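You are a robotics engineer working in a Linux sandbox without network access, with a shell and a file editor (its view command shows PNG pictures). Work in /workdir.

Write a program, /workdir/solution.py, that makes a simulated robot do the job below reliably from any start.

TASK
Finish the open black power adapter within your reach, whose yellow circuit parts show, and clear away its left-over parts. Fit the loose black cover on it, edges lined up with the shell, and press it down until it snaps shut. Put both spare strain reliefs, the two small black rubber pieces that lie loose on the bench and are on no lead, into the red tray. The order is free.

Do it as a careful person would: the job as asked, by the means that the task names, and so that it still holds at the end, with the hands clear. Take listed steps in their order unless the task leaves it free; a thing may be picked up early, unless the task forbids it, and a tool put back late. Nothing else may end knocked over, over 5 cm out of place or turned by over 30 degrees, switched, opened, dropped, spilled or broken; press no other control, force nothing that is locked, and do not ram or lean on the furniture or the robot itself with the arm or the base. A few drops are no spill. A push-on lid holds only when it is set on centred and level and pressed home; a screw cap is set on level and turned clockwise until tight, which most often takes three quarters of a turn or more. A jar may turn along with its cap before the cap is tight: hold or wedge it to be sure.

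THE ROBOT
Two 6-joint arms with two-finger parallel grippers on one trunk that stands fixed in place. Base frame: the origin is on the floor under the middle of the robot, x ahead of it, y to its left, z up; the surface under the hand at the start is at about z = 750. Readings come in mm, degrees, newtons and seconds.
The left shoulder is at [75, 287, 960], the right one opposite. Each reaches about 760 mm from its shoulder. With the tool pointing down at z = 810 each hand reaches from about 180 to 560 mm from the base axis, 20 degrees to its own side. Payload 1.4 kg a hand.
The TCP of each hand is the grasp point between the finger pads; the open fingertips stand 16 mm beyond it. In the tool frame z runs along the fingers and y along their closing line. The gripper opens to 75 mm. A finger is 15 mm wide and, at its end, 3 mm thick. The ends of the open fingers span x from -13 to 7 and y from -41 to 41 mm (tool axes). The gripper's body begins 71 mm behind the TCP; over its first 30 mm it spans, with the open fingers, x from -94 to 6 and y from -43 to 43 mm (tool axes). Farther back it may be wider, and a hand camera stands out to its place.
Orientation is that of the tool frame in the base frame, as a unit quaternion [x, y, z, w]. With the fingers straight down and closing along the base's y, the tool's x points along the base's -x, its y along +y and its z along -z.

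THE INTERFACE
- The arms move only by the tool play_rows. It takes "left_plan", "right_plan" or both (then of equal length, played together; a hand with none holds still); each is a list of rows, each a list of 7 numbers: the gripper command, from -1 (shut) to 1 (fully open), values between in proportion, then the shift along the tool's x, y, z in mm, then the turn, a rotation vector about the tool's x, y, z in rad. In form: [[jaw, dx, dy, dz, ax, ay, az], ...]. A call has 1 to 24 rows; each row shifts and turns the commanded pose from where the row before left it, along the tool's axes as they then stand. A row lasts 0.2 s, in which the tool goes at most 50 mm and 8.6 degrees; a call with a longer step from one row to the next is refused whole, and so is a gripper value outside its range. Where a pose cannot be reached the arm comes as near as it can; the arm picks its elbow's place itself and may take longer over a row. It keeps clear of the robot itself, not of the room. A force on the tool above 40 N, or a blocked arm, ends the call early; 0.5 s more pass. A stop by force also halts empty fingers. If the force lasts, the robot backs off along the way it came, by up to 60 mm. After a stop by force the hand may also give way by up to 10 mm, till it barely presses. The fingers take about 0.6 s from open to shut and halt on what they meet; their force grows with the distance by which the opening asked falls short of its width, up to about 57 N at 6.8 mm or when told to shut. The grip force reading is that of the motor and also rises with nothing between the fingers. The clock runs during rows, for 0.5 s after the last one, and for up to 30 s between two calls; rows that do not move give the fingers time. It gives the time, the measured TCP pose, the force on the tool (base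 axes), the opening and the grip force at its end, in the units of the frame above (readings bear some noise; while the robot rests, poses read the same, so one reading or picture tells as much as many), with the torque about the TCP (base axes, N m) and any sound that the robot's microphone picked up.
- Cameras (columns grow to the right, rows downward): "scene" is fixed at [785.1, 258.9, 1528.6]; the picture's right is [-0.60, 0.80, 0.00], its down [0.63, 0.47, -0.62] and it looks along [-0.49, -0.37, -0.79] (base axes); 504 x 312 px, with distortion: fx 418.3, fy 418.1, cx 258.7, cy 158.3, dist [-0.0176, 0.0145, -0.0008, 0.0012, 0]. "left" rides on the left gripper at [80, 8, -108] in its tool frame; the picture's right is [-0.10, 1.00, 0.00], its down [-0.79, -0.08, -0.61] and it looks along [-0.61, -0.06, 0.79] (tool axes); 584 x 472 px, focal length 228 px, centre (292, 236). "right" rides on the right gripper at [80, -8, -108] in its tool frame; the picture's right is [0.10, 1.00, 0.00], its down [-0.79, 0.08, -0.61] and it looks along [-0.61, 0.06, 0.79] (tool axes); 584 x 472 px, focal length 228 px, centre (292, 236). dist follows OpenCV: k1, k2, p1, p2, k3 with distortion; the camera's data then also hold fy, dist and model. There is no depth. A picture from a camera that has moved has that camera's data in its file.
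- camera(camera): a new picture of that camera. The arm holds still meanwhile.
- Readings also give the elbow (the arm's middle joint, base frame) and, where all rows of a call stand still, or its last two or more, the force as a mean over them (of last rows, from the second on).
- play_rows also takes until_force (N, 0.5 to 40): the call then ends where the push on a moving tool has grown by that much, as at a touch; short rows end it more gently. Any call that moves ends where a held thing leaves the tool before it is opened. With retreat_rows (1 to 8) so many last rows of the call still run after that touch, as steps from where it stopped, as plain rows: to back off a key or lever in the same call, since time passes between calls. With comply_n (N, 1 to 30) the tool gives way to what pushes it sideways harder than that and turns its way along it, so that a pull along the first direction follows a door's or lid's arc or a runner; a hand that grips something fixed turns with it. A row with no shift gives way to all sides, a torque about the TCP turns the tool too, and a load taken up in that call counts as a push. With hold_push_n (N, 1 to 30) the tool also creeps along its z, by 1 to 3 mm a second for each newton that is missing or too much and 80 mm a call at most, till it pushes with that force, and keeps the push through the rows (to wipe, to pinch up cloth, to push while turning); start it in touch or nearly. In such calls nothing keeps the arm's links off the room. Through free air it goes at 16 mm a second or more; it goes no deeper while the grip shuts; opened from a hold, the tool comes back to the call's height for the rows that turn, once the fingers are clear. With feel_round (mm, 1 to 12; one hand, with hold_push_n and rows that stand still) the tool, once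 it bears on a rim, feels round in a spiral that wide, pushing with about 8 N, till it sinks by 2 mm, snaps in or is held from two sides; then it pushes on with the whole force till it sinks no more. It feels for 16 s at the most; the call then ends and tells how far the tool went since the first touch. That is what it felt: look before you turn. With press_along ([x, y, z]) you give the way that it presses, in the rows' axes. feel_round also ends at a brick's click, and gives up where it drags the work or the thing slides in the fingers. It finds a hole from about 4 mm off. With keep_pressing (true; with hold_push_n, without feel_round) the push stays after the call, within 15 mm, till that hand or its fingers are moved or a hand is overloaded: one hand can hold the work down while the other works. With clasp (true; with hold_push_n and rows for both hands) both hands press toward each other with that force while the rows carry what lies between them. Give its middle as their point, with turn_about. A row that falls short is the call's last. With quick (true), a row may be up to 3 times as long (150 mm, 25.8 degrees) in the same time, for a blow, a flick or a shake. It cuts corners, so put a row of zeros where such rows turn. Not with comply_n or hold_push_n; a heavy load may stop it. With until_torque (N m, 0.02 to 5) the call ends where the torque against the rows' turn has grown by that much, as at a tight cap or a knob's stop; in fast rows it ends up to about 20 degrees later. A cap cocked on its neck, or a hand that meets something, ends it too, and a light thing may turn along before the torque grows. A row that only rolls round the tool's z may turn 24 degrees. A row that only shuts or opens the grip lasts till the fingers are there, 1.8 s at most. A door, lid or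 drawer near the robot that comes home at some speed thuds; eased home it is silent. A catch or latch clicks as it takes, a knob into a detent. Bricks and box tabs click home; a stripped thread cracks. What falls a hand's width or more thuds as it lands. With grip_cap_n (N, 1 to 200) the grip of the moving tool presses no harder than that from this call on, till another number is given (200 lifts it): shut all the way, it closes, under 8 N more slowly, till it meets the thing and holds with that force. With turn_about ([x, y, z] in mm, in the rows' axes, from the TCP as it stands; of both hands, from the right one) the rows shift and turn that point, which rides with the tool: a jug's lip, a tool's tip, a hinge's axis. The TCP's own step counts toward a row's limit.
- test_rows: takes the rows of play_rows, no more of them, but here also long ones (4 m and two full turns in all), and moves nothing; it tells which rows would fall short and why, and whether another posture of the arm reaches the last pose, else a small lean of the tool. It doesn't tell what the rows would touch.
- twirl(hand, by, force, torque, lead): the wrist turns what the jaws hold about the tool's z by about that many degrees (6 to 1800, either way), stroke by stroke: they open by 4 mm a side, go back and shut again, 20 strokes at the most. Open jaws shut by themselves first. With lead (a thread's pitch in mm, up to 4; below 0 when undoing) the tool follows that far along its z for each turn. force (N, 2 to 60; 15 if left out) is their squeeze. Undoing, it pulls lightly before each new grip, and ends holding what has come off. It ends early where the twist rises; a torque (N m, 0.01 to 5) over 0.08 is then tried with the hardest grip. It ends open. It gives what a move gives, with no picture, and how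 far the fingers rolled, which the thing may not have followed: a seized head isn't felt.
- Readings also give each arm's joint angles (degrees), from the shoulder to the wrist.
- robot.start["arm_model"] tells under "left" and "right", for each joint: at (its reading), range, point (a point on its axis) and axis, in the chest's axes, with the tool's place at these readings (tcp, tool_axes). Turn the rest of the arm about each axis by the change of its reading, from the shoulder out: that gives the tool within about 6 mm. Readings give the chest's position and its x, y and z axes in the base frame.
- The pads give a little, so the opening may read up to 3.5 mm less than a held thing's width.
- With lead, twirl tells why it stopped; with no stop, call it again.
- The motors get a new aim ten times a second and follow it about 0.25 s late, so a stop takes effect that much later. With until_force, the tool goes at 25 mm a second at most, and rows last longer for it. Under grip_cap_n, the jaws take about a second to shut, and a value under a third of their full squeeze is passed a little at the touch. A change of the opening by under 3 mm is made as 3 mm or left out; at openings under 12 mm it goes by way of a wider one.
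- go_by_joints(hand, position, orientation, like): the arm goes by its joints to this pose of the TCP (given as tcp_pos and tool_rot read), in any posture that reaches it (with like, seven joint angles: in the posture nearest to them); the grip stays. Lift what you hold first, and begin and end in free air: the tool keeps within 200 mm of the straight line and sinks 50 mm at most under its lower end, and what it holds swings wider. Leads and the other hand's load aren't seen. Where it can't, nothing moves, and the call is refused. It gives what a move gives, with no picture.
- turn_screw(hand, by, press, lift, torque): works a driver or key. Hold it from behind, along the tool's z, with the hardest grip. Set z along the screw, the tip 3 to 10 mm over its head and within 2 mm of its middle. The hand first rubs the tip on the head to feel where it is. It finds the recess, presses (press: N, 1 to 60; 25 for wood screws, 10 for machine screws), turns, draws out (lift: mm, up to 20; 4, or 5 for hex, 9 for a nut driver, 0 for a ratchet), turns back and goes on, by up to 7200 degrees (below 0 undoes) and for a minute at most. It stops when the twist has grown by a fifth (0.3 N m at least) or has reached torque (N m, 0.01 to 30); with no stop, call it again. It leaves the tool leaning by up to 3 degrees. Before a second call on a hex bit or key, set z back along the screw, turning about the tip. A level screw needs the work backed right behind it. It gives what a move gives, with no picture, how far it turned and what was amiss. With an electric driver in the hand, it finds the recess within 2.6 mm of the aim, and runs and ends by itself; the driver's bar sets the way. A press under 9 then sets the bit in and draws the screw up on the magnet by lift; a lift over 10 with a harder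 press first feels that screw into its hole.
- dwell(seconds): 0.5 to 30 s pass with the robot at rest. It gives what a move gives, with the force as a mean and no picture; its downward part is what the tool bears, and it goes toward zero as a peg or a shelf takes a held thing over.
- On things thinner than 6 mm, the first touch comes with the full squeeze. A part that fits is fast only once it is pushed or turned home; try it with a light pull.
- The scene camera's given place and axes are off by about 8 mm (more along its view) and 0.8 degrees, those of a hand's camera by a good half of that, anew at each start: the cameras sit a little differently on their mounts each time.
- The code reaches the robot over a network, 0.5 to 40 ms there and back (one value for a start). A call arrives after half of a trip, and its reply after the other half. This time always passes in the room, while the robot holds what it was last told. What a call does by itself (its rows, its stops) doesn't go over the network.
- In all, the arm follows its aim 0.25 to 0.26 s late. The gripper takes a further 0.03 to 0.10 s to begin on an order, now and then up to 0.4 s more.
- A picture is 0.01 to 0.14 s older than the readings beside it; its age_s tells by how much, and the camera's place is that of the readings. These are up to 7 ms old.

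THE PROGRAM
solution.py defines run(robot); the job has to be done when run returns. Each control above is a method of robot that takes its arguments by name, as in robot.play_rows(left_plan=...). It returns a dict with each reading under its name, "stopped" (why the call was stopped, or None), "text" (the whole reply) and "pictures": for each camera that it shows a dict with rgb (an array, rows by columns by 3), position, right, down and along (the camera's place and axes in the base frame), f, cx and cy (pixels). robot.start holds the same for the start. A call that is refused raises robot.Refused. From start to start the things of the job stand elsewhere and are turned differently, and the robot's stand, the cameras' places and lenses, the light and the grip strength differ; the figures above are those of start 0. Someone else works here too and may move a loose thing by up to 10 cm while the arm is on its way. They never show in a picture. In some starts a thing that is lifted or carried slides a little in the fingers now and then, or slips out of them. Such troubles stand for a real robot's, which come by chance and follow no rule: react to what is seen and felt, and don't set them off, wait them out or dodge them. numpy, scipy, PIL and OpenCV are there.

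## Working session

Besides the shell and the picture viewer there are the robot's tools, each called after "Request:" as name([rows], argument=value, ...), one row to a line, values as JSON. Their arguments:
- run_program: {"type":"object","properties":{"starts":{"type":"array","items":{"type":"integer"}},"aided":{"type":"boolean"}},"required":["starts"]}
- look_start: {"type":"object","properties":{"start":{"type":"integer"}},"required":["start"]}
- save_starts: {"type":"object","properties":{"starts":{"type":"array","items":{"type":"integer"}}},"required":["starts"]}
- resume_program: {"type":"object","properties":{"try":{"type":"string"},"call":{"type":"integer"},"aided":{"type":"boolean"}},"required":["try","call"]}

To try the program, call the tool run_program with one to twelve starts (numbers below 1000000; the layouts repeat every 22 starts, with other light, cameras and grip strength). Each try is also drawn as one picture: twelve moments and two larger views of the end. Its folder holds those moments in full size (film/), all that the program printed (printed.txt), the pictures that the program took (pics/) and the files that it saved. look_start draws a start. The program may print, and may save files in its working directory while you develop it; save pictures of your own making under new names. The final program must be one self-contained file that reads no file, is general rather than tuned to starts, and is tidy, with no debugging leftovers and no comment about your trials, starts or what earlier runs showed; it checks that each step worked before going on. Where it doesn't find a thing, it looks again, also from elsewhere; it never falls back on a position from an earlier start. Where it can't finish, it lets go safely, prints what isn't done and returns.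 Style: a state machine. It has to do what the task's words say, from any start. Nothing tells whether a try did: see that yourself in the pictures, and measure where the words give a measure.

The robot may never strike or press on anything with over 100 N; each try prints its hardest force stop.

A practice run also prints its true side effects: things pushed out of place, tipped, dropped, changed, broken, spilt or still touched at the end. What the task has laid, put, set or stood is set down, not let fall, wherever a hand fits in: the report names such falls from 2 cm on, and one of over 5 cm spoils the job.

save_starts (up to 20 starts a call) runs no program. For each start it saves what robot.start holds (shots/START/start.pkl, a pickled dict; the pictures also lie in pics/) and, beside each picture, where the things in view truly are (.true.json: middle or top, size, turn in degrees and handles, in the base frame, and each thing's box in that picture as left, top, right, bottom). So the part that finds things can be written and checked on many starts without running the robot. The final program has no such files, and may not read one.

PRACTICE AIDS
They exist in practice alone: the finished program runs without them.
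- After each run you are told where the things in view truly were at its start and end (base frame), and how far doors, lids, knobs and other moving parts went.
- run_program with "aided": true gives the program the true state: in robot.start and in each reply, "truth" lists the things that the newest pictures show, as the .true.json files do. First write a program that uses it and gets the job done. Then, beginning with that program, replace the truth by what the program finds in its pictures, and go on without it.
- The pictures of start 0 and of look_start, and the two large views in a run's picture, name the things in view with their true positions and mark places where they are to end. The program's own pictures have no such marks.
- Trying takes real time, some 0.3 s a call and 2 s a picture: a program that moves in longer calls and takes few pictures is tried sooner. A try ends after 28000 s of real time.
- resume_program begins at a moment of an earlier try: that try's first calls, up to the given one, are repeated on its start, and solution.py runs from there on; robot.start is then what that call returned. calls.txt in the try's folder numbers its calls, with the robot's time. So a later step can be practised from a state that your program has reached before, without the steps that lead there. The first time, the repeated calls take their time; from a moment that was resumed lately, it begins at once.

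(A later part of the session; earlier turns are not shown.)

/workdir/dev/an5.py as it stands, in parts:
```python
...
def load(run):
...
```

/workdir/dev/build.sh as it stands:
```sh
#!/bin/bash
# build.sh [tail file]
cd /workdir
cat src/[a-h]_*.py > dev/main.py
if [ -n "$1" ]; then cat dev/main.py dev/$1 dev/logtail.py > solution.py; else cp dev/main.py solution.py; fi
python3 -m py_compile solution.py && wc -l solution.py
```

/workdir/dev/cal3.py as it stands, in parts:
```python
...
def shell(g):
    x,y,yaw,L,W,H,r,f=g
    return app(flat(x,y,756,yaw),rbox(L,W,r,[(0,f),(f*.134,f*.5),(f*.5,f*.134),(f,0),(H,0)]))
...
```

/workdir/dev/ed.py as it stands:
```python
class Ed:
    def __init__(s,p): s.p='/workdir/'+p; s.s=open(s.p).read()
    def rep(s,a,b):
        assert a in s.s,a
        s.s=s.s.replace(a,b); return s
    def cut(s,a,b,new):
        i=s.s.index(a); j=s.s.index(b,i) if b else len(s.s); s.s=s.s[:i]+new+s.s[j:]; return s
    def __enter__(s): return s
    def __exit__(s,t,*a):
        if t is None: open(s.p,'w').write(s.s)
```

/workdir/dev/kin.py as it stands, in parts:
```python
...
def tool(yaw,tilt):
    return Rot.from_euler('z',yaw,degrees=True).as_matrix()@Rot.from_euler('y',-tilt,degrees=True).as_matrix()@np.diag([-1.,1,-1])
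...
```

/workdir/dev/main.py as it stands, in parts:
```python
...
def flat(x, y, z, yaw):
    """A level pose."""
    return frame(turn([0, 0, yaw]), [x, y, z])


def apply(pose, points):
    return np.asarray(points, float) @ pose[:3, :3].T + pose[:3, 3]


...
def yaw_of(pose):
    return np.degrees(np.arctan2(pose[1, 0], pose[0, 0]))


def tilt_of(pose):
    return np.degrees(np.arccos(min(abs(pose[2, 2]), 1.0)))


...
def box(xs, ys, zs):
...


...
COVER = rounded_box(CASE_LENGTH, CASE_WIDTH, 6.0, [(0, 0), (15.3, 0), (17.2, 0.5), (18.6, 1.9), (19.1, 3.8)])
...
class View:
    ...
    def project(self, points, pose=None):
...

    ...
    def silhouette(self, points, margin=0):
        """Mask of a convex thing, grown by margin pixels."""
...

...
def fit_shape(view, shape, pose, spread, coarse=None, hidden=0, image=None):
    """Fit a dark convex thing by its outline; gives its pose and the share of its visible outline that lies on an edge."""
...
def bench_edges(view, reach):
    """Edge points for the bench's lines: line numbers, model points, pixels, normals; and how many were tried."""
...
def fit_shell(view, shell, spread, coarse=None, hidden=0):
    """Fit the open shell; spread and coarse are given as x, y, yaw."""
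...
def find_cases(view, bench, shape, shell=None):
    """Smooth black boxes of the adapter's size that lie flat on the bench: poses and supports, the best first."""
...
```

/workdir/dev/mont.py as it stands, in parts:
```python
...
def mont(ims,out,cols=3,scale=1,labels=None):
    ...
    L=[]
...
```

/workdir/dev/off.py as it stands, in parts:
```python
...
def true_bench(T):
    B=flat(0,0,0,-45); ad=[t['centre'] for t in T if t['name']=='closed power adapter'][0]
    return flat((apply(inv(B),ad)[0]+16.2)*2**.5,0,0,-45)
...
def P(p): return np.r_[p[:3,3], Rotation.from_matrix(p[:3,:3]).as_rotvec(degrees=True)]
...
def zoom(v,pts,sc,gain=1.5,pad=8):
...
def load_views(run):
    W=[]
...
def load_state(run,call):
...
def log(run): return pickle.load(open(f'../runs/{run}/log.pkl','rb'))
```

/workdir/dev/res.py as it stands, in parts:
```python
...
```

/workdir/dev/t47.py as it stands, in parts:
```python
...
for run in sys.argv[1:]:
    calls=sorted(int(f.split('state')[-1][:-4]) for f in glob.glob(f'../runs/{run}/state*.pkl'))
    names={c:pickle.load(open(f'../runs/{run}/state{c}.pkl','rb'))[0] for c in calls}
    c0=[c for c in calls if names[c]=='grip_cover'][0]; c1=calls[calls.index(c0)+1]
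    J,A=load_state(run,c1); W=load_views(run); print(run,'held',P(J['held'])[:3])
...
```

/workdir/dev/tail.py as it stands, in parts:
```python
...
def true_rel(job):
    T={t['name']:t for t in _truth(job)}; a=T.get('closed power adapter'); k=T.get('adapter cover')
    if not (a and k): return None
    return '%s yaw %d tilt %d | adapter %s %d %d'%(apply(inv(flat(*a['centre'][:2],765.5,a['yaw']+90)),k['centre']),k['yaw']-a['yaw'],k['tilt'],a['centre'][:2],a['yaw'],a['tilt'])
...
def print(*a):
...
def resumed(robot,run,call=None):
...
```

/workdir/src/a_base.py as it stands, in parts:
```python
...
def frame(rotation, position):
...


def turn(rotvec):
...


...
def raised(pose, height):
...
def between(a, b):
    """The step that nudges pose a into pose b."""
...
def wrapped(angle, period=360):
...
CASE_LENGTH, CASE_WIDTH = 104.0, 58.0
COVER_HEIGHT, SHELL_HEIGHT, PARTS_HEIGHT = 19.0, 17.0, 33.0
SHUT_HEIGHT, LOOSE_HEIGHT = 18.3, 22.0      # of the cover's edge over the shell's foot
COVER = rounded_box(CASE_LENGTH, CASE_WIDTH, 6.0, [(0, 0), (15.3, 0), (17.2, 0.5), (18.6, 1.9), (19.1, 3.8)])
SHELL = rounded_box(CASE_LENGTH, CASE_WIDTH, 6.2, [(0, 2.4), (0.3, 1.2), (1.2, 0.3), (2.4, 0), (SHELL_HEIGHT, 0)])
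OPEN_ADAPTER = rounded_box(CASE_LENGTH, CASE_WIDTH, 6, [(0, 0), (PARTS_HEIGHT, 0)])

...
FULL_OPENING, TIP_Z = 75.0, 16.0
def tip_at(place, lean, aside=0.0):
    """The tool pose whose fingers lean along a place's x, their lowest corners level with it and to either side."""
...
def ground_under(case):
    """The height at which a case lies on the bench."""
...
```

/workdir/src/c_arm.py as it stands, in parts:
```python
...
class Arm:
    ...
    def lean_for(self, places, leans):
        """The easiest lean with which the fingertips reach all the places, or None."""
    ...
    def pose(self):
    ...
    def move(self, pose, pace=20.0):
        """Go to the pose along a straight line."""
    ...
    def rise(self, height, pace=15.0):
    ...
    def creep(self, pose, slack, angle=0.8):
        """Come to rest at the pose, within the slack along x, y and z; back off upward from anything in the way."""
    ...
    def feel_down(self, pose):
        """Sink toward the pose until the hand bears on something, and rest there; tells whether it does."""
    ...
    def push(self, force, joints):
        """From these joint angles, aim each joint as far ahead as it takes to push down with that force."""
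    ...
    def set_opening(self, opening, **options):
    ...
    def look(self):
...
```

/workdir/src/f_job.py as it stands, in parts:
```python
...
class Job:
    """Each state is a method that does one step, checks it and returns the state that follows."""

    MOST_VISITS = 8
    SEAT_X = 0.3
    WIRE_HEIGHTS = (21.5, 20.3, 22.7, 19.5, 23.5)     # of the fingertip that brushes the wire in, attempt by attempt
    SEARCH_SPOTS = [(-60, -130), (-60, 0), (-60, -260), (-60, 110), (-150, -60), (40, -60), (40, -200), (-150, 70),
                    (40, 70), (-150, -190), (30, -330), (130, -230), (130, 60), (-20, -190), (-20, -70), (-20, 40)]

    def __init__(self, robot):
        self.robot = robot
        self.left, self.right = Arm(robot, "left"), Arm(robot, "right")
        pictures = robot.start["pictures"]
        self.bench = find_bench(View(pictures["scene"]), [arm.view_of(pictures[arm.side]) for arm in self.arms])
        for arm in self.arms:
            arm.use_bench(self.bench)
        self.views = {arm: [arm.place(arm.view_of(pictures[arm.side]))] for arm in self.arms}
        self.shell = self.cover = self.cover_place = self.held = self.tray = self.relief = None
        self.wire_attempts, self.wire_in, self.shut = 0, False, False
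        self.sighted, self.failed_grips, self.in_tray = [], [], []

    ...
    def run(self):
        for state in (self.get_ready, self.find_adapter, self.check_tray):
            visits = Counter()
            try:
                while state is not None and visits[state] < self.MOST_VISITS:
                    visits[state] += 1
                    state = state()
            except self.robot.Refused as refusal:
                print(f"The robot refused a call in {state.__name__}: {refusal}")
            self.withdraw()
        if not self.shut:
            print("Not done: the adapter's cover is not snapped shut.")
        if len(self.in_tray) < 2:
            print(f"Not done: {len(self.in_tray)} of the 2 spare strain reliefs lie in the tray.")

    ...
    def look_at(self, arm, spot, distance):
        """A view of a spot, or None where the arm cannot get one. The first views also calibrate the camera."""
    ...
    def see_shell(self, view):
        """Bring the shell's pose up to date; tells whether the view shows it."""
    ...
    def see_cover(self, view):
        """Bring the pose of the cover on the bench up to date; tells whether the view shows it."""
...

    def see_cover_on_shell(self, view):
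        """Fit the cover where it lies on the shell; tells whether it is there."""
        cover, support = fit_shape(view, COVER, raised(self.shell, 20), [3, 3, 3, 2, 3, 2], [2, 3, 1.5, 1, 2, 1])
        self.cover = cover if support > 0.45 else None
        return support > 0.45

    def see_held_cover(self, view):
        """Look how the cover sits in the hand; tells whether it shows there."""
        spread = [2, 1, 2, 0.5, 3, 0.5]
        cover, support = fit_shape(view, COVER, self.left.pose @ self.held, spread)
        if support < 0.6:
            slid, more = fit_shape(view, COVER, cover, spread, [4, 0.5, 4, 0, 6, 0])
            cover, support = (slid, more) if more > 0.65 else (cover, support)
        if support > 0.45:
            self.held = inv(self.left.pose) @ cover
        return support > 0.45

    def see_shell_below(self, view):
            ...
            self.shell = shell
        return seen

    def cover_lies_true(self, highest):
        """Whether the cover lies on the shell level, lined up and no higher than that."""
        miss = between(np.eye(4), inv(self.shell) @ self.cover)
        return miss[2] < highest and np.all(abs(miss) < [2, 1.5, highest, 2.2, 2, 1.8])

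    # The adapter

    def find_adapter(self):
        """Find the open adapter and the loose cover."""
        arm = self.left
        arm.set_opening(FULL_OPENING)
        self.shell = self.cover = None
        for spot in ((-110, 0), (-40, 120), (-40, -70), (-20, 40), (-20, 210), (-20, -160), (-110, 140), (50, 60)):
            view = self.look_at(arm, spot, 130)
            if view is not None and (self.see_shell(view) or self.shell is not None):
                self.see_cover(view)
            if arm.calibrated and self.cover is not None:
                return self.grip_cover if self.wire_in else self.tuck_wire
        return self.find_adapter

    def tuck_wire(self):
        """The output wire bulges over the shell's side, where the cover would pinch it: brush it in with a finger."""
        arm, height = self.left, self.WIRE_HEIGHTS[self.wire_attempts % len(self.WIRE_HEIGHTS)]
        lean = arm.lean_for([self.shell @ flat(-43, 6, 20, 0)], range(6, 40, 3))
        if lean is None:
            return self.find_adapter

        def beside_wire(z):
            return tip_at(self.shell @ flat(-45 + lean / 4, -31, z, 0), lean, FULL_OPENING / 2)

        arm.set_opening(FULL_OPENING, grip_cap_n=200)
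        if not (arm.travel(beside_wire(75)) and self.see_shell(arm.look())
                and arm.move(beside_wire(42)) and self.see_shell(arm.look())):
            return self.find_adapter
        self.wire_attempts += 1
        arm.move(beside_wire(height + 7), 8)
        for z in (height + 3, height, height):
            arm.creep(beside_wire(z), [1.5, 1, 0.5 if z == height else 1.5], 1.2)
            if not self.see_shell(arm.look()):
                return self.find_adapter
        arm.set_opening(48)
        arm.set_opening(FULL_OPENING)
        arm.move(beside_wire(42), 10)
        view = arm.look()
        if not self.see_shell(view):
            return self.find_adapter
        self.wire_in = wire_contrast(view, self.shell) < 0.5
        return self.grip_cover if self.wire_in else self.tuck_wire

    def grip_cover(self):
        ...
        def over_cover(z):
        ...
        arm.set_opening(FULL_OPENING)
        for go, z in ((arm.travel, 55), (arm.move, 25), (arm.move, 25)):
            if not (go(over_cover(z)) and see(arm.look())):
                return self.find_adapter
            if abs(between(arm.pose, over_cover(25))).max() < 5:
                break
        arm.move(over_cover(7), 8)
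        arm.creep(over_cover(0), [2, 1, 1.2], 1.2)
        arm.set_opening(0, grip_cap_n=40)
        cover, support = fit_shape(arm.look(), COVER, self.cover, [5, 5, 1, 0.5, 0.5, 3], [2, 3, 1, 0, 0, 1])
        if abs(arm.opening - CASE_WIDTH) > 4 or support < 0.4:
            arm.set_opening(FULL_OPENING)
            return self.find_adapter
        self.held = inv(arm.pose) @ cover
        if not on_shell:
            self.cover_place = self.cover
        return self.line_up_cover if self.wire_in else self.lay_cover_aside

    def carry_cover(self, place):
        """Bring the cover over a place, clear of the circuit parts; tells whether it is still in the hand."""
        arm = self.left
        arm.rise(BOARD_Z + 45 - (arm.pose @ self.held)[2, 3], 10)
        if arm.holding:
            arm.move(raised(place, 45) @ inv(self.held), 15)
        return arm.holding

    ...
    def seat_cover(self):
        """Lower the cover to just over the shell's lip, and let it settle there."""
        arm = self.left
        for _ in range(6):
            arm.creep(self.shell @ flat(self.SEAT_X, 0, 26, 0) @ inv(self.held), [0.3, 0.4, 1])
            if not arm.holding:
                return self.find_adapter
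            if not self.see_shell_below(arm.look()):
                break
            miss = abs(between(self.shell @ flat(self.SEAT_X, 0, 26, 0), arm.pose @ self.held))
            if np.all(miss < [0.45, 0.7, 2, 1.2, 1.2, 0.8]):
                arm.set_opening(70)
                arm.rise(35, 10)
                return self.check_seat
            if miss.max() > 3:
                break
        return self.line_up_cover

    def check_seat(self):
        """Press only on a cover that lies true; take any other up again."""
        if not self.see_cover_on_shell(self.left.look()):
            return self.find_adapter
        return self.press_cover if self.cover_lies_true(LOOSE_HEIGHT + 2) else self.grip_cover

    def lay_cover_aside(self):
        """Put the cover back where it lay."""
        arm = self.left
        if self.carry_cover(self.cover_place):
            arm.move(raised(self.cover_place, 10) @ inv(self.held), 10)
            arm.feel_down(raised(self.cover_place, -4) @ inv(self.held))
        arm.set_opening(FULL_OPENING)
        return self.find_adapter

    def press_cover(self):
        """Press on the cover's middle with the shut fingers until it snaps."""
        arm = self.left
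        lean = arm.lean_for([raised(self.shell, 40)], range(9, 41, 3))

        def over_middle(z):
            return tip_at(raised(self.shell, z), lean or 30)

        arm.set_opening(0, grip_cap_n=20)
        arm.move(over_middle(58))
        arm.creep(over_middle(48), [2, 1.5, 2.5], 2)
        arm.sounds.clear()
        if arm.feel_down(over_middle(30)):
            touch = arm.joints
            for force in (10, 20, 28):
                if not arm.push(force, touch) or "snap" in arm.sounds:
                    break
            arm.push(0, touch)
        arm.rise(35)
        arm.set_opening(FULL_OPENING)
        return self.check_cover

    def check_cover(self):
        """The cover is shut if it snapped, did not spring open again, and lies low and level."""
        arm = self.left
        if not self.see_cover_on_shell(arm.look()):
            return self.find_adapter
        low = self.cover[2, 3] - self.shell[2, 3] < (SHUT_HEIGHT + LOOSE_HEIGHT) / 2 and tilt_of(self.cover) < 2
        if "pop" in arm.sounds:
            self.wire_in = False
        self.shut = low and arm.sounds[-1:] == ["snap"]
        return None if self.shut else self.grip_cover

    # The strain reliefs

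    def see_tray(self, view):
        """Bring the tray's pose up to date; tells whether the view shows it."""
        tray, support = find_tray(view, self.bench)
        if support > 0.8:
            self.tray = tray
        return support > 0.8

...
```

```bash
cd /workdir/dev; python3 - <<'EOF'
import pickle
for s in (0,1,2,3,7,12):
    p=pickle.load(open(f'../shots/{s}/start.pkl','rb'))['pictures']['left']
    print(s,{k:(v if not hasattr(v,'shape') else v.shape) for k,v in p.items() if k not in('position','right','down','along')})
EOF
cat > t48.py <<'EOF'
from off import *
# residuals of the bench lines, per line, in close views
for run in sys.argv[1:]:
    W=[v for v in load_views(run) if v.side=='left' and 17<=v.call<=75]
    for v in W[::3]:
        lines,points,edges,normals,tried=bench_edges(v,2)
        r=np.sum((v.project(points)-edges)*normals,1)
        print(run[-1],v.call,'eye',v.pose[[0,2],3],' '.join('%3d %5.2f|'%((lines==k).sum(),np.median(r[lines==k]) if (lines==k).any() else 0) for k in range(5)))
EOF
python3 t48.py 043_start7 041_start0
```

```text
0 {'f': 227.6, 'cx': 292.0, 'cy': 236.0, 'age_s': 0.029, 'rgb': (472, 584, 3)}
1 {'f': 227.6, 'cx': 292.0, 'cy': 236.0, 'age_s': 0.097, 'rgb': (472, 584, 3)}
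2 {'f': 227.6, 'cx': 292.0, 'cy': 236.0, 'age_s': 0.04, 'rgb': (472, 584, 3)}
3 {'f': 227.6, 'cx': 292.0, 'cy': 236.0, 'age_s': 0.036, 'rgb': (472, 584, 3)}
7 {'f': 227.6, 'cx': 292.0, 'cy': 236.0, 'age_s': 0.119, 'rgb': (472, 584, 3)}
12 {'f': 227.6, 'cx': 292.0, 'cy': 236.0, 'age_s': 0.107, 'rgb': (472, 584, 3)}
7 17 eye [-169.3  917. ]   0  0.00|  91 -0.02|  88  0.03| 108  0.16|  76  0.04|
7 32 eye [-164.2  864.7]   0  0.00|  78  0.03|  62  0.05|  79  0.18|  58  0.05|
7 46 eye [-139.1  884.7]   0  0.00|  71  0.01|  66  0.03|  76  0.30|  89  0.03|
7 66 eye [-145.1  868.4]   0  0.00|  67  0.03|  75  0.05|  79  0.08|  79  0.01|
0 17 eye [-157.3  936.8]   0  0.00|  98 -0.03|  87 -0.16| 105 -0.12|  99 -0.03|
0 40 eye [-156.8  880.9]   0  0.00|  82  0.00|  56 -0.13|  64 -0.15|  61 -0.06|
0 51 eye [-139.4  888.3]   0  0.00|  76  0.00|  66 -0.14|  71 -0.31| 103 -0.06|
0 74 eye [-146.8  876.2]   0  0.00|  72 -0.02|  77 -0.13|  82 -0.20|  77 -0.05|
```

```bash
cd /workdir/dev; cat > t49.py <<'EOF'
from off import *
import glob
for run in sys.argv[1:]:
    calls=sorted(int(f.split('state')[-1][:-4]) for f in glob.glob(f'../runs/{run}/state*.pkl'))
    names={c:pickle.load(open(f'../runs/{run}/state{c}.pkl','rb'))[0] for c in calls}
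    c0=[c for c in calls if names[c]=='grip_cover'][0]; c1=calls[calls.index(c0)+1]
    J,A=load_state(run,c1); W=load_views(run); L=log(run)
    v=[v for v in W if v.call==c1][0]
    c,s=fit_shape(v,COVER,J['cover'],[5,5,5,.5,1.5,3],[2,3,1,0,0,1]); b=c[2,3]-756; print(run,'bias',P(c)-[0,0,756,0,0,0])
    rows=[]
    for v in W:
        if v.side!='left' or not hasattr(v,'held') or v.opening>60 or v.call<=c1: continue
        T={t['name']:t for t in L[v.call][2].get('truth',[])}; a=T.get('closed power adapter'); k=T.get('adapter cover')
        c=v.tool@v.held
        if not(a and k) or tilt_of(c)>1.5 or k['tilt']>1: continue
        tr=apply(inv(flat(*a['centre'][:2],765.5,a['yaw']+90)),k['centre'])
        sh,sup=fit_shell(v,flat(*v.shell[:2,3],756+b,yaw_of(v.shell)),[.3,4,0],[0,4,0],v.silhouette(apply(c,COVER),2))
        es=apply(inv(sh)@c,[0,0,9.5])-[0,0,9.5]
        rows.append(np.r_[es-tr,sup*10,es[2]])
    rows=np.array(rows); print('   n',len(rows),'mean',rows.mean(0).round(2).tolist(),'sd',rows.std(0).round(2).tolist())
EOF
python3 t49.py 043_start7 043_start2 041_start0 041_start1 | cut -c1-170
```

```text
043_start7 bias [-11.8   1.5   0.4   0.   -0.2   0.1]
   n 25 mean [1.26, 0.01, -0.38, 8.18, 33.88] sd [0.47, 0.74, 0.67, 1.2, 7.22]
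043_start2 bias [-12.9 125.1   0.9  -0.1  -0.1  -0.1]
   n 3 mean [0.66, 0.47, 0.16, 9.6, 34.99] sd [0.34, 0.32, 0.43, 0.29, 7.4]
041_start0 bias [-13.9  95.6   1.7   0.    0.4   0. ]
   n 6 mean [0.84, 0.28, -0.34, 9.77, 39.83] sd [0.46, 0.52, 0.6, 0.39, 2.48]
041_start1 bias [-14.4  44.    1.6  -0.   -0.   -0.1]
   n 10 mean [5.56, -2.14, -3.52, 4.79, 31.88] sd [5.39, 3.83, 3.34, 3.95, 6.1]
```

```bash
cd /workdir/dev; cat > e1.py <<'EOF'
from ed import Ed
with Ed('src/a_base.py') as e:
    e.cut("SHUT_HEIGHT, LOOSE_HEIGHT","COVER = ","SHUT_HEIGHT = 18.3      # of the cover's edge over the shell's foot\n")
    e.rep("OPEN_ADAPTER = ","CLOSED_ADAPTER = np.vstack([SHELL, COVER + [0, 0, SHUT_HEIGHT + 1]])\nOPEN_ADAPTER = ")
with Ed('src/f_job.py') as e:
    e.rep("    MOST_VISITS = 8\n    SEAT_X = 0.3\n","    MOST_VISITS = 10\n    SEAT_X = 1.3\n    PRESS_SPOTS = (1, 8, -6)                          # along the cover, press by press\n")
    e.rep("self.wire_attempts, self.wire_in, self.shut = 0, False, False","self.wire_attempts, self.presses = 0, 0\n        self.wire_in = self.snapped = self.shut = False")
    e.cut("    def see_cover_on_shell(self, view):","    def see_held_cover",'''    def see_cover_on_shell(self, view):
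        """Fit the cover where it lies on the shell; tells whether it is there."""
        fits = [fit_shape(view, COVER, raised(self.shell, height), [3, 3, 3, 3, 3, 2], coarse)
                for height, coarse in ((20, [2, 3, 1.5, 1, 2, 1]), (24, [3, 4, 3, 5, 3, 2]))]
        cover, support = max(fits, key=lambda fit: fit[1])
        self.cover = cover if view.placed and support > 0.45 else None
        return self.cover is not None

    def see_covered_shell(self, view, yaw):
        """Find the shell under its cover, turned about as it last was; tells whether the view shows it."""
        for case, support in find_cases(view, self.bench, CLOSED_ADAPTER)[:1]:
            if support > max([0.5] + [fit[1] for fit in find_cases(view, self.bench, COVER)]):
                self.shell = flat(*case[:2, 3], ground_under(case), yaw + wrapped(yaw_of(case) - yaw, 180))
                return self.see_cover_on_shell(view)
        return False

''')
    e.cut("    def cover_lies_true(","    # The adapter\n",'''    def cover_lies(self, highest, steepest):
        """Whether the cover lies lined up on the shell, no higher and no more aslant than that."""
        miss = between(np.eye(4), inv(self.shell) @ self.cover)
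        return np.all(abs(miss) < [2.8, 4.5, highest, steepest, steepest, 2.5])

''')
    e.cut("    def find_adapter(self):","    def tuck_wire",'''    def find_adapter(self):
        """Find the adapter, open or covered, and the loose cover."""
        arm, last = self.left, self.shell
        arm.set_opening(FULL_OPENING)
        self.cover, found = None, False
        for spot in ([] if last is None else [last[:2, 3]]) + self.ADAPTER_SPOTS:
            view = self.look_at(arm, spot, 130)
            if view is None:
                continue
            found = self.see_shell(view) or found
            if found:
                self.see_cover(view)
            elif last is not None and self.see_covered_shell(view, yaw_of(last)):
                return self.check_cover
            if found and arm.calibrated and self.cover is not None:
                return self.grip_cover if self.wire_in else self.tuck_wire
        return self.find_adapter

''')
    e.rep("    SEARCH_SPOTS = ","    ADAPTER_SPOTS = [(-110, 0), (-40, 120), (-40, -70), (-20, 40), (-20, 210), (-20, -160), (-110, 140), (50, 60)]\n    SEARCH_SPOTS = ")
    e.cut("        arm.set_opening(0, grip_cap_n=40)\n","    def carry_cover",'''        arm.set_opening(0, grip_cap_n=40)
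        if abs(arm.opening - CASE_WIDTH) > 4:
            arm.set_opening(FULL_OPENING)
            return self.find_adapter
        if on_shell:
            pitch = between(flat(0, 0, 0, 0), inv(flat(0, 0, 0, yaw_of(self.cover))) @ self.cover)[4]
            self.held = inv(over_cover(0)) @ flat(*self.cover[:3, 3], yaw_of(self.cover)) @ frame(turn([0, pitch, 0]), 0)
        else:
            self.cover_place = self.cover
            cover, support = fit_shape(arm.look(), COVER, self.cover, [5, 5, 5, 0.5, 1, 3], [2, 3, 1, 0, 0, 1])
            self.held = inv(arm.pose) @ cover
            if support > 0.6:      # the bench's edges give heights a little wrongly, alike for cover and shell
                self.shell[2, 3] = ground_under(self.shell) + cover[2, 3] - self.cover[2, 3]
        return self.line_up_cover if self.wire_in else self.lay_cover_aside

''')
    e.rep("[0.45, 0.7, 2, 1.2, 1.2, 0.8]","[0.45, 0.55, 1.5, 1.2, 1.2, 0.7]")
    e.rep("""                arm.rise(35, 10)
                return self.check_seat
""","""                arm.rise(35, 10)
                self.presses = 0
                return self.check_cover
""")
    e.cut("    def check_seat(self):","    def lay_cover_aside","")
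    e.cut("    def press_cover(self):","    # The strain reliefs",'''    def press_cover(self):
        """Press on the cover's middle with the shut fingers until it snaps."""
        arm = self.left
        middle = flat(*self.cover[:3, 3], yaw_of(self.cover)) @ flat(self.PRESS_SPOTS[self.presses], 0, COVER_HEIGHT, 0)
        lean = arm.lean_for([middle], range(9, 41, 3))
        if lean is None:
            return self.find_adapter
        self.presses += 1
        arm.set_opening(0, grip_cap_n=20)
        arm.move(tip_at(raised(middle, 18), lean))
        arm.creep(tip_at(raised(middle, 8), lean), [1.5, 1.5, 2.5], 2)
        arm.sounds.clear()
        if arm.feel_down(tip_at(raised(middle, -12), lean)):
            touch = arm.joints
            for force in (10, 20, 25, 29):
                if not arm.push(force, touch) or "snap" in arm.sounds:
                    break
            arm.push(0, touch)
        arm.rise(35)
        arm.set_opening(FULL_OPENING)
        self.snapped = arm.sounds[-1:] == ["snap"]
        self.wire_in = "pop" not in arm.sounds       # a pinched wire springs the cover open again
        return self.check_cover

    def check_cover(self):
        """Look how the cover lies on the shell: shut, fit to be pressed, or so that it has to come off again."""
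        if not self.see_cover_on_shell(self.left.look()):
            return self.find_adapter
        if self.snapped:
            self.shut = self.cover_lies(21, 2.5)
            return None if self.shut else self.find_adapter
        fit = self.cover_lies(21, 2.5) if self.presses else self.cover_lies(24.5, 5.5)
        return self.press_cover if fit and self.wire_in and self.presses < len(self.PRESS_SPOTS) else self.grip_cover

''')
    e.cut("        for state in (self.get_ready,","        if not self.shut:",'''        for state in (self.get_ready, self.find_adapter, self.withdraw, self.check_tray, self.withdraw):
            visits = Counter()
            try:
                while state is not None and visits[state] < self.MOST_VISITS:
                    visits[state] += 1
                    state = state()
            except self.robot.Refused as refusal:
                print(f"The robot refused a call in {state.__name__}: {refusal}")
''')
EOF
python3 e1.py; cat > x22.py <<'EOF'
_offs=[1.0,1.6,2.2,0.4,1.3]
Job.SEAT_X=_offs.pop(0)
_cs=Job.check_cover
def check_cover(self):
    r=_cs(self); print('>>> SEAT_X',Job.SEAT_X,r and r.__name__)
    if not _offs: return r
    Job.SEAT_X=_offs.pop(0)
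    return self.grip_cover if r!=self.find_adapter else r
Job.check_cover=check_cover
Job.check_tray=lambda s:None
EOF
cat trace.py x22.py > tail.py; ./build.sh tail.py
cat > tr.sh <<'EOF'
#!/bin/bash
# short trace
cut -c1-${W:-150} /workdir/runs/$1/trace.txt | awk '/below True/{l=$0; n++; next} /^  no (shell|cover)/{m++; next} {if(l!=""){print l " (" n ")"; l=""; n=0} if(m){print "  (" m " misses)"; m=0} print}' | grep -v "^  shell (\|^  mount" | head -${2:-70}
EOF
chmod +x tr.sh
```

```text
1631 solution.py
```

Request:
run_program(starts=[0,9], aided=true)

```text
start 0: the program ran to its end; ended at 817 s after 1040 calls; force stops 0; side effects: none; picture: runs/048_start0/film.png
truly, at the start (base frame, mm): closed power adapter middle [489.0, 14.0, 772.0], turned -133.0 degrees; spare strain relief middle [321.0, 74.0, 754.0], turned -130.0 degrees; red reject tray middle [573.0, -148.0, 775.0], turned -135.0 degrees; spare strain relief middle [376.0, -85.0, 760.0], turned 163.0 degrees; white rag middle [220.0, -131.0, 762.0], its own corners [[306.0, -111.0, 760.0], [252.0, -137.0, 753.0], [191.0, -226.0, 758.0], [138.0, -41.0, 742.0]], 49% lying open; strain relief middle [435.0, 41.0, 773.0], turned -133.0 degrees; output lead middle [420.0, 99.0, 756.0]; white rag middle [366.0, -364.0, 764.0], its own corners [[446.0, -328.0, 755.0], [387.0, -353.0, 751.0], [265.0, -423.0, 753.0], [365.0, -242.0, 751.0]], 40% lying open; coiled lead middle [471.0, 180.0, 755.0], turned 47.0 degrees; plug lead middle [496.0, 226.0, 752.0]; adapter cover middle [559.0, 78.0, 765.0], turned -135.0 degrees; barrel plug middle [547.0, 260.0, 755.0], turned -135.0 degrees
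truly, at the end (base frame, mm): closed power adapter middle [485.0, 16.0, 772.0], turned -134.0 degrees; spare strain relief middle [321.0, 74.0, 754.0], turned -130.0 degrees; red reject tray middle [573.0, -148.0, 775.0], turned -135.0 degrees; spare strain relief middle [376.0, -85.0, 760.0], turned 163.0 degrees; white rag middle [366.0, -364.0, 764.0], its own corners [[446.0, -328.0, 755.0], [387.0, -353.0, 751.0], [265.0, -423.0, 753.0], [365.0, -242.0, 751.0]], 40% lying open; plug lead middle [496.0, 226.0, 752.0]; coiled lead middle [471.0, 180.0, 755.0], turned 47.0 degrees; barrel plug middle [547.0, 260.0, 755.0], turned -135.0 degrees; output lead middle [417.0, 101.0, 756.0]; white rag middle [220.0, -131.0, 762.0], its own corners [[306.0, -111.0, 760.0], [252.0, -137.0, 753.0], [191.0, -226.0, 758.0], [138.0, -41.0, 742.0]], 49% lying open; strain relief middle [432.0, 44.0, 774.0], turned -131.0 degrees; output wire middle [449.0, 33.0, 776.0]; adapter cover middle [568.0, 73.0, 765.0], turned -133.0 degrees; aluminium profile middle [707.0, -240.0, 770.0], turned -133.0 degrees
Not done: the adapter's cover is not snapped shut.
Not done: 0 of the 2 spare strain reliefs lie in the tray.
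calls 1041 pictures 95

start 9: the program ran to its end; ended at 657 s after 816 calls; force stops 0; side effects: none; picture: runs/048_start9/film.png
truly, at the start (base frame, mm): closed power adapter middle [559.0, 14.0, 772.0], turned -133.0 degrees; spare strain relief middle [440.0, -4.0, 754.0], turned -170.0 degrees; red reject tray middle [579.0, -204.0, 775.0], turned -130.0 degrees; spare strain relief middle [475.0, -38.0, 760.0], turned -170.0 degrees; white rag middle [291.0, -131.0, 762.0], its own corners [[376.0, -111.0, 760.0], [322.0, -137.0, 753.0], [262.0, -226.0, 758.0], [209.0, -41.0, 742.0]], 49% lying open; strain relief middle [506.0, 41.0, 773.0], turned -133.0 degrees; white rag middle [436.0, -364.0, 764.0], its own corners [[517.0, -328.0, 755.0], [457.0, -353.0, 751.0], [336.0, -423.0, 753.0], [435.0, -242.0, 751.0]], 40% lying open; output lead middle [490.0, 99.0, 756.0]; coiled lead middle [542.0, 180.0, 755.0], turned 47.0 degrees; plug lead middle [566.0, 226.0, 752.0]; adapter cover middle [629.0, 78.0, 765.0], turned -135.0 degrees
truly, at the end (base frame, mm): closed power adapter middle [545.0, 14.0, 772.0], turned -129.0 degrees; spare strain relief middle [440.0, -4.0, 754.0], turned -170.0 degrees; red reject tray middle [579.0, -204.0, 775.0], turned -130.0 degrees; spare strain relief middle [475.0, -38.0, 760.0], turned -170.0 degrees; white rag middle [436.0, -364.0, 764.0], its own corners [[517.0, -328.0, 755.0], [457.0, -353.0, 751.0], [336.0, -423.0, 753.0], [435.0, -242.0, 751.0]], 40% lying open; white rag middle [291.0, -131.0, 762.0], its own corners [[376.0, -111.0, 760.0], [322.0, -137.0, 753.0], [262.0, -226.0, 758.0], [209.0, -41.0, 742.0]], 49% lying open; plug lead middle [566.0, 226.0,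 752.0]; coiled lead middle [542.0, 180.0, 755.0], turned 47.0 degrees; output lead middle [485.0, 99.0, 756.0]; barrel plug middle [618.0, 260.0, 755.0], turned -135.0 degrees; strain relief middle [490.0, 39.0, 774.0], turned -134.0 degrees; output wire middle [502.0, 25.0, 768.0]; desk fan middle [519.0, 649.0, 879.0], turned 130.0 degrees; blue parts bin middle [573.0, -573.0, 1285.0], turned -135.0 degrees
truly, parts that move: desk fan vanes turns from 0 (shut) to 180 (open) degrees: -0 at the start, -0 to -0 on the way, -0 at the end
Not done: the adapter's cover is not snapped shut.
Not done: 0 of the 2 spare strain reliefs lie in the tray.
calls 817 pictures 85
```

```bash
cd /workdir/dev; ./tr.sh 048_start0 | grep -v "^== [gsl]"; echo; ./tr.sh 048_start9| grep -v "^== [gsl]"
```

```text
== find_adapter #4
  (1 misses)
== tuck_wire #11
  grip 57.6
  #86 below True rel [ 1.1 -0.3 38.1  0.1 -0.4  0. ] shell (-17.7 1.0 757.9 y2.1) (5)
  #149 below True rel [ 0.8 -0.4 25.8  0.1 -0.3 -0. ] shell (-17.7 -1.6 757.9 y2.1) (4)
== check_cover #151
  #152 on shell [-0.7 -0.3 21.4  6.4 -1.1  0.3] truth [ 0.6 -2.1 22.5] yaw 0 tilt 7 | adapter [489.0, 14.0] -133 0
>>> SEAT_X 1.0 grip_cover
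  #157 on shell [ 0.9 -0.2 20.9  6.3 -1.   0.2] truth [ 0.6 -2.1 22.5] yaw 0 tilt 7 | adapter [489.0, 14.0] -133 0
  #159 on shell [ 1.  -0.3 19.8  6.  -2.  -0.2] truth [ 0.6 -2.1 22.5] yaw 0 tilt 7 | adapter [489.0, 14.0] -133 0
  grip 57.4
  #371 below True rel [ 2.3 -1.4 34.8 -0.2  3.6 -0. ] shell (-19.5 -1.4 757.9 y0.8) (10)
  feel True tip z 761.8
== find_adapter #412
  grip 57.6
  #466 below True rel [ 1.7 -0.4 38.3  0.1 -0.8  0.1] shell (-20.3 0.0 757.9 y0.8) (4)
  #486 below True rel [ 1.7  0.5 26.9 -0.1  0.  -0.1] shell (-20.4 -0.4 757.9 y0.8) (1)
== check_cover #488
  #489 on shell [ 0.7 -0.1 21.  -5.8 -1.6 -0.2] truth [ 0.7  2.1 21.5] yaw 0 tilt 6 | adapter [486.0, 15.0] -134 0
>>> SEAT_X 1.6 grip_cover
  #494 on shell [ 1.1 -1.  20.8 -5.9 -1.9 -0. ] truth [ 0.7  2.1 21.5] yaw 0 tilt 6 | adapter [486.0, 15.0] -134 0
  #496 on shell [ 1.2 -1.2 20.4 -6.1 -1.9 -0.2] truth [ 0.7  2.1 21.5] yaw 0 tilt 6 | adapter [486.0, 15.0] -134 0
  grip 58.0
  #505 below True rel [ 1.8  2.7 43.2 -0.2 -0.4  2.4] shell (-20.5 -2.9 757.9 y-0.7) (1)
  #527 below False rel [ 2.4  0.  38.2 -0.2  1.1 -0. ] shell (-20.5 -2.9 757.9 y-0.7)
  feel True tip z 764.3
== find_adapter #538
  grip 57.4
  #621 below True rel [ 3.   0.3 39.   0.1 -0.1 -0.3] shell (-20.6 -1.5 757.7 y0.7) (5)
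  #636 below True rel [ 1.9 -0.  25.6 -0.  -0.1  0. ] shell (-20.9 -1.8 757.7 y0.7) (1)
== check_cover #638
  #639 on shell [ 0.6  1.6 21.2 -5.8 -1.7 -0. ] truth [ 0.   1.4 21.5] yaw 0 tilt 6 | adapter [486.0, 15.0] -134 0
>>> SEAT_X 2.2 grip_cover
  #644 on shell [ 1.1  0.6 21.  -6.3 -2.6  0. ] truth [ 0.   1.4 21.5] yaw 0 tilt 6 | adapter [486.0, 15.0] -134 0
  #646 on shell [ 1.2 -0.4 20.5 -5.9 -2.2 -0.1] truth [ 0.   1.4 21.5] yaw 0 tilt 6 | adapter [486.0, 15.0] -134 0
  grip 57.4
  #680 below True rel [ 0.2  0.8 37.4 -0.3  2.7  1.3] shell (-21.3 -3.6 757.7 y-1.2) (2)
  #717 below False rel [-0.3 -0.2 37.3 -0.2  0.6 -0.1] shell (-21.3 -3.6 757.7 y-1.2)
  feel True tip z 760.1
== find_adapter #728
  grip 57.4
  #804 below True rel [ 0.6  0.2 39.2 -0.2 -0.7  0. ] shell (-21.5 -2.0 757.6 y0.5) (6)
  #818 below True rel [ 0.4  0.4 26.9 -0.2 -0.3  0.1] shell (-21.7 -2.6 757.6 y0.5) (1)
== check_cover #820
  #821 on shell [-0.1  1.2 21.4 -5.3 -1.1  0.7] truth [ 0.   1.4 21.5] yaw 0 tilt 5 | adapter [485.0, 16.0] -134 0
>>> SEAT_X 0.4 press_cover
  #826 on shell [ 0.7  0.5 21.  -5.6 -1.7  0.6] truth [ 0.   1.4 21.5] yaw 0 tilt 5 | adapter [485.0, 16.0] -134 0

== find_adapter #4
  (1 misses)
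== tuck_wire #11
== tuck_wire #49
  grip 57.5
  #147 below True rel [ 1.5  0.  40.8  0.2 -0.7  0.1] shell (-17.8 -6.6 757.4 y2.2) (6)
  #167 below True rel [ 1.2  0.3 26.6  0.2 -0.5  0.1] shell (-18.0 -6.8 757.4 y2.2) (1)
== check_cover #169
  #170 on shell [-0.9 -2.1 22.2 -0.5 -2.7 -0.6] truth [ 1.4 -0.  23.5] yaw -1 tilt 1 | adapter [559.0, 14.0] -133 0
>>> SEAT_X 1.0 press_cover
  #175 on shell [ 0.8 -1.4 21.4 -0.3 -3.2 -0.5] truth [ 1.4 -0.  23.5] yaw -1 tilt 1 | adapter [559.0, 14.0] -133 0
  #177 on shell [-0.2  0.3 21.9 -0.9 -2.9 -0.9] truth [ 1.4 -0.  23.5] yaw -1 tilt 1 | adapter [559.0, 14.0] -133 0
  grip 57.5
  #203 below True rel [ 2.9  1.  50.1 -0.1 -3.   0.4] shell (-18.6 -8.3 757.4 y2.2) (1)
  #222 held not seen
  feel True tip z 760.3
== find_adapter #235
  grip 57.5
  #274 below True rel [ 1.8  0.1 38.8  0.3 -0.1 -0. ] shell (-17.0 -13.9 757.1 y6.3) (2)
  #308 below True rel [ 1.5  0.4 26.2  0.  -0.3  0.1] shell (-17.5 -12.6 757.1 y6.3) (3)
== check_cover #310
  #311 on shell [ 0.  -1.4 18.7 -0.3  0.3  0.2] truth [-0.   0.  20.5] yaw 1 tilt 2 | adapter [555.0, 9.0] -129 0
>>> SEAT_X 1.6 press_cover
  #316 on shell [ 0.3 -1.3 18.6 -0.4  0.3  0.1] truth [-0.   0.  20.5] yaw 1 tilt 2 | adapter [555.0, 9.0] -129 0
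  #318 on shell [ 0.4 -0.2 18.3 -0.3 -0.  -0. ] truth [-0.   0.  20.5] yaw 1 tilt 2 | adapter [555.0, 9.0] -129 0
  grip 57.5
  #365 below True rel [ 1.2  0.2 36.3 -0.2  0.2  0.3] shell (-19.7 -13.9 757.1 y6.3) (2)
  #388 below True rel [ 2.3  0.5 25.7  0.  -0.5  0.2] shell (-19.8 -14.7 757.1 y6.3) (2)
== check_cover #390
  #391 on shell [ 0.2 -0.5 21.9 -0.5 -3.4 -0.3] truth [ 1.4 -0.1 23.5] yaw 0 tilt 2 | adapter [553.0, 10.0] -129 0
>>> SEAT_X 2.2 press_cover
  #396 on shell [ 3.  -0.7 22.1  2.3 -0.6 -0.6] truth [ 1.4 -0.1 23.5] yaw 0 tilt 2 | adapter [553.0, 10.0] -129 0
  #398 on shell [ 1.  -0.8 21.2 -0.7 -3.8 -0.3] truth [ 1.4 -0.1 23.5] yaw 0 tilt 2 | adapter [553.0, 10.0] -129 0
  grip 57.5
  #414 below True rel [ 2.2  0.7 46.5  1.   3.3 -0.3] shell (-19.4 -14.9 757.1 y6.3) (1)
  creep failed [ 4.   1.3  2.1  0.3 -1.4 -0. ] F-0.1
  #494 below True rel [ 0.4  0.2 38.9  0.   0.3 -0. ] shell (-19.6 -15.9 757.1 y6.3) (7)
  #564 below True rel [ 0.6 -0.4 26.2  0.  -0.   0. ] shell (-20.7 -13.6 757.1 y6.3) (3)
== check_cover #566
  #567 on shell [ 0.  -0.6 20.8 -5.8 -1.4 -0.4] truth [-0.6  0.8 21.5] yaw 0 tilt 6 | adapter [552.0, 11.0] -129 0
>>> SEAT_X 0.4 grip_cover
  #572 on shell [ 0.1 -1.1 20.6 -5.9 -1.5 -0.4] truth [-0.6  0.8 21.5] yaw 0 tilt 6 | adapter [552.0, 11.0] -129 0
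  #574 on shell [-0.2 -2.  20.8 -5.6 -1.3 -0.3] truth [-0.6  0.8 21.5] yaw 0 tilt 6 | adapter [552.0, 11.0] -129 0
  grip 58.0
  #593 held not seen
  feel True tip z 765.5
== find_adapter #606
  grip 57.5
  #636 below False rel [-1.4  1.8 41.2  0.6  0.8  0.2] shell (-28.3 -17.8 757.3 y5.5)
```

```bash
cd /workdir/dev; ./tr.sh 048_start0 200 | awk '/#826/{p=1} p' | head -40; echo; ./tr.sh 048_start9 200| awk '/#636/{p=1} p' | head -40
```

```text
  #826 on shell [ 0.7  0.5 21.  -5.6 -1.7  0.6] truth [ 0.   1.4 21.5] yaw 0 tilt 5 | adapter [485.0, 16.0] -134 0
  #828 on shell [ 0.5  0.1 20.9 -5.1 -1.3  0.6] truth [ 0.   1.4 21.5] yaw 0 tilt 5 | adapter [485.0, 16.0] -134 0
  grip 58.0
== line_up_cover #840
  #843 below True rel [ 1.7  0.6 46.8  0.1 -0.6  0.5] shell (-21.6 -3.7 757.6 y0.5) (1)
  #849 below False rel [ 0.7 -0.3 38.6 -0.4  1.8  0.1] shell (-21.6 -3.7 757.6 y0.5)
== lay_cover_aside #849
  feel True tip z 764.7
== find_adapter #858
== grip_cover #862
  grip 57.6
== line_up_cover #880
  #960 below True rel [ 0.5  0.3 36.7 -0.   0.6  0.1] shell (-22.1 -1.4 757.7 y1.2) (5)
== seat_cover #960
  #995 below True rel [ 1.4  0.2 26.7 -0.1  0.1  0.1] shell (-22.3 -2.1 757.7 y1.2) (1)
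== check_cover #997
  #998 on shell [ 0.5 -0.5 21.3 -5.8 -1.5 -0.3] truth [ 1.4  1.4 21.5] yaw 0 tilt 6 | adapter [484.0, 16.0] -134 0
>>> SEAT_X 1.3 grip_cover
== grip_cover #998
  #1003 on shell [ 1.   1.1 21.2 -7.7 -2.9 -0.5] truth [ 1.4  1.4 21.5] yaw 0 tilt 6 | adapter [484.0, 16.0] -134 0
  #1005 on shell [ 1.   1.7 20.6 -6.  -2.2 -0.5] truth [ 1.4  1.4 21.5] yaw 0 tilt 6 | adapter [484.0, 16.0] -134 0
  grip 58.0
== line_up_cover #1018
  #1021 held not seen
== lay_cover_aside #1021
  feel True tip z 762.8
== find_adapter #1032
Not done: the adapter's cover is not snapped shut.
Not done: 0 of the 2 spare strain reliefs lie in the tray.
calls 1041 pictures 95

  #636 below False rel [-1.4  1.8 41.2  0.6  0.8  0.2] shell (-28.3 -17.8 757.3 y5.5)
== lay_cover_aside #636
  feel True tip z 760.1
== find_adapter #650
== grip_cover #654
  grip 57.5
== line_up_cover #673
  #676 below False rel [-2.3 -0.4 41.9  0.2  1.2  0.1] shell (-28.5 -16.9 756.9 y5.6)
== lay_cover_aside #676
  feel True tip z 762.7
== find_adapter #689
== grip_cover #693
  grip 57.5
== line_up_cover #719
  #722 below False rel [-3.3  0.9 43.7  0.3 -0.5  0.3] shell (-28.3 -17.3 756.9 y5.6)
== lay_cover_aside #722
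  feel True tip z 759.3
== find_adapter #738
== grip_cover #742
  grip 57.5
== line_up_cover #762
  #765 below False rel [-3.1  2.  43.6  0.4 -0.8  0.5] shell (-28.2 -17.8 756.9 y5.6)
== lay_cover_aside #765
  feel True tip z 759.9
== find_adapter #808
Not done: the adapter's cover is not snapped shut.
Not done: 0 of the 2 spare strain reliefs lie in the tray.
calls 817 pictures 85
```

```bash
cd /workdir/dev; cat > t50.py <<'EOF'
from off import *
ims=[];lab=[]
for a in sys.argv[1:]:
    run,c=a.split(':'); v=[v for v in load_views(run) if v.call==int(c)][0]
    im,sl=zoom(v,apply(v.shell,box((-60,0),(-36,36),(0,45))),4,2.2,2); ims.append(im[sl]); lab.append(a)
mont(ims,'../view/m.png',3,0.7,lab)
EOF
python3 t50.py 048_start0:152 048_start0:489 048_start9:170 048_start9:311 043_start7:316 043_start7:110
```

```text
(no output)
```

View /workdir/view/m.png

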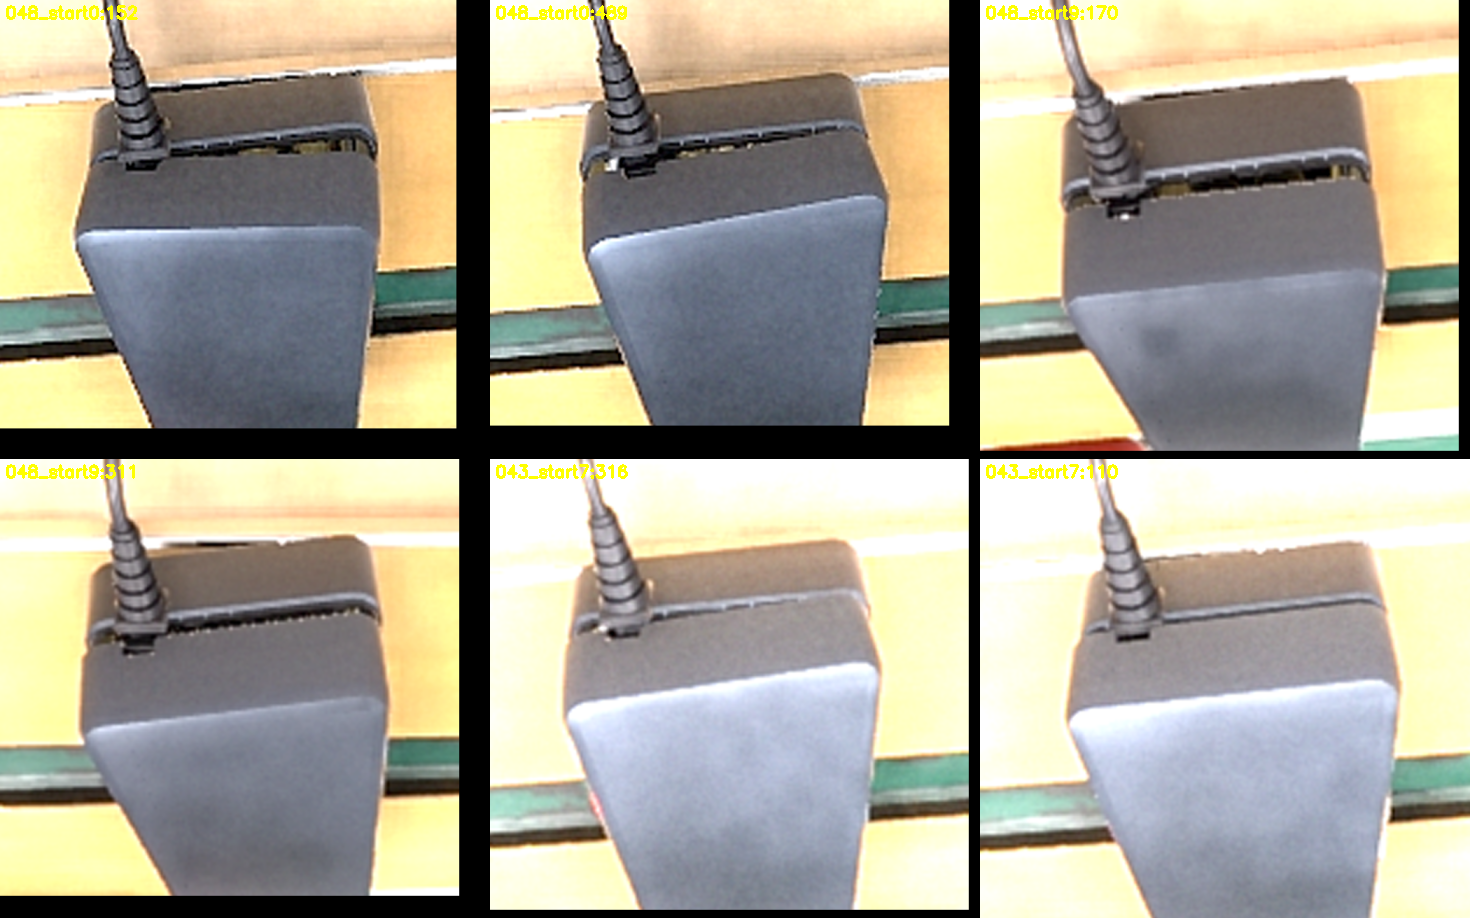

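```bash
cd /workdir/dev; cat > x23.py <<'EOF'
def _run0(robot):
    job,_=resumed(robot,RUN); job.see_cover_on_shell(job.left.look()); arm=job.left
    for k in range(2):
        m=between(np.eye(4),inv(job.shell)@job.cover)
        mid=job.cover@flat(1,np.clip(2.5*m[3],-14,14),19,0); mid=flat(*mid[:3,3],yaw_of(job.cover)); lean=arm.lean_for([mid],range(9,41,3))
        arm.set_opening(0,grip_cap_n=20); arm.move(tip_at(raised(mid,18),lean)); arm.creep(tip_at(raised(mid,8),lean),[1.5,1.5,2.5],2)
        arm.feel_down(tip_at(raised(mid,-12),lean)); touch=arm.joints; arm.look(); print('  touch lean',lean,apply(inv(job.shell)@arm.pose,[6,0,16]),true_rel(job))
        for f in (10,15,20,25,29):
            r=arm.push(f,touch); robot.camera(camera='left')
            print('  push',f,r,'F',arm.force,arm.sounds,true_rel(job))
            if not r or arm.sounds: break
        arm.push(0,touch); arm.rise(35); arm.set_opening(75); job.see_cover_on_shell(arm.look())
        if arm.sounds: break
EOF
(cat trace.py res.py; echo "RUN='048_start0'"; cat x23.py) > tail.py; ./build.sh tail.py
```

```text
1647 solution.py
```

Request:
resume_program(try="048_start0", call=151, aided=true)

```text
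start 0: the program ran to its end; ended at 194 s after 74 calls; force stops 0; side effects: none; picture: runs/049_start0/film.png
truly, at the start (base frame, mm): closed power adapter middle [489.0, 14.0, 772.0], turned -133.0 degrees; spare strain relief middle [321.0, 74.0, 754.0], turned -130.0 degrees; red reject tray middle [573.0, -148.0, 775.0], turned -135.0 degrees; spare strain relief middle [376.0, -85.0, 760.0], turned 163.0 degrees; white rag middle [220.0, -131.0, 762.0], its own corners [[306.0, -111.0, 760.0], [252.0, -137.0, 753.0], [191.0, -226.0, 758.0], [138.0, -41.0, 742.0]], 49% lying open; strain relief middle [435.0, 41.0, 773.0], turned -133.0 degrees; output lead middle [420.0, 99.0, 756.0]; white rag middle [366.0, -364.0, 764.0], its own corners [[446.0, -328.0, 755.0], [387.0, -353.0, 751.0], [265.0, -423.0, 753.0], [365.0, -242.0, 751.0]], 40% lying open; coiled lead middle [471.0, 180.0, 755.0], turned 47.0 degrees; plug lead middle [496.0, 226.0, 752.0]; adapter cover middle [559.0, 78.0, 765.0], turned -135.0 degrees; barrel plug middle [547.0, 260.0, 755.0], turned -135.0 degrees
truly, at the end (base frame, mm): closed power adapter middle [489.0, 13.0, 772.0], turned -133.0 degrees; spare strain relief middle [321.0, 74.0, 754.0], turned -130.0 degrees; red reject tray middle [573.0, -148.0, 775.0], turned -135.0 degrees; spare strain relief middle [376.0, -85.0, 760.0], turned 163.0 degrees; adapter cover middle [488.0, 11.0, 788.0], turned -134.0 degrees; strain relief middle [436.0, 41.0, 773.0], turned -133.0 degrees; output lead middle [420.0, 99.0, 756.0]; coiled lead middle [471.0, 180.0, 755.0], turned 47.0 degrees; white rag middle [366.0, -364.0, 764.0], its own corners [[446.0, -328.0, 755.0], [387.0, -353.0, 751.0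], [265.0, -423.0, 753.0], [365.0, -242.0, 751.0]], 40% lying open; plug lead middle [496.0, 226.0, 752.0]; barrel plug middle [547.0, 260.0, 755.0], turned -135.0 degrees; white rag middle [220.0, -131.0, 762.0], its own corners [[306.0, -111.0, 760.0], [252.0, -137.0, 753.0], [191.0, -226.0, 758.0], [138.0, -41.0, 742.0]], 49% lying open; aluminium profile middle [707.0, -240.0, 770.0], turned -133.0 degrees
calls 75 pictures 5
```

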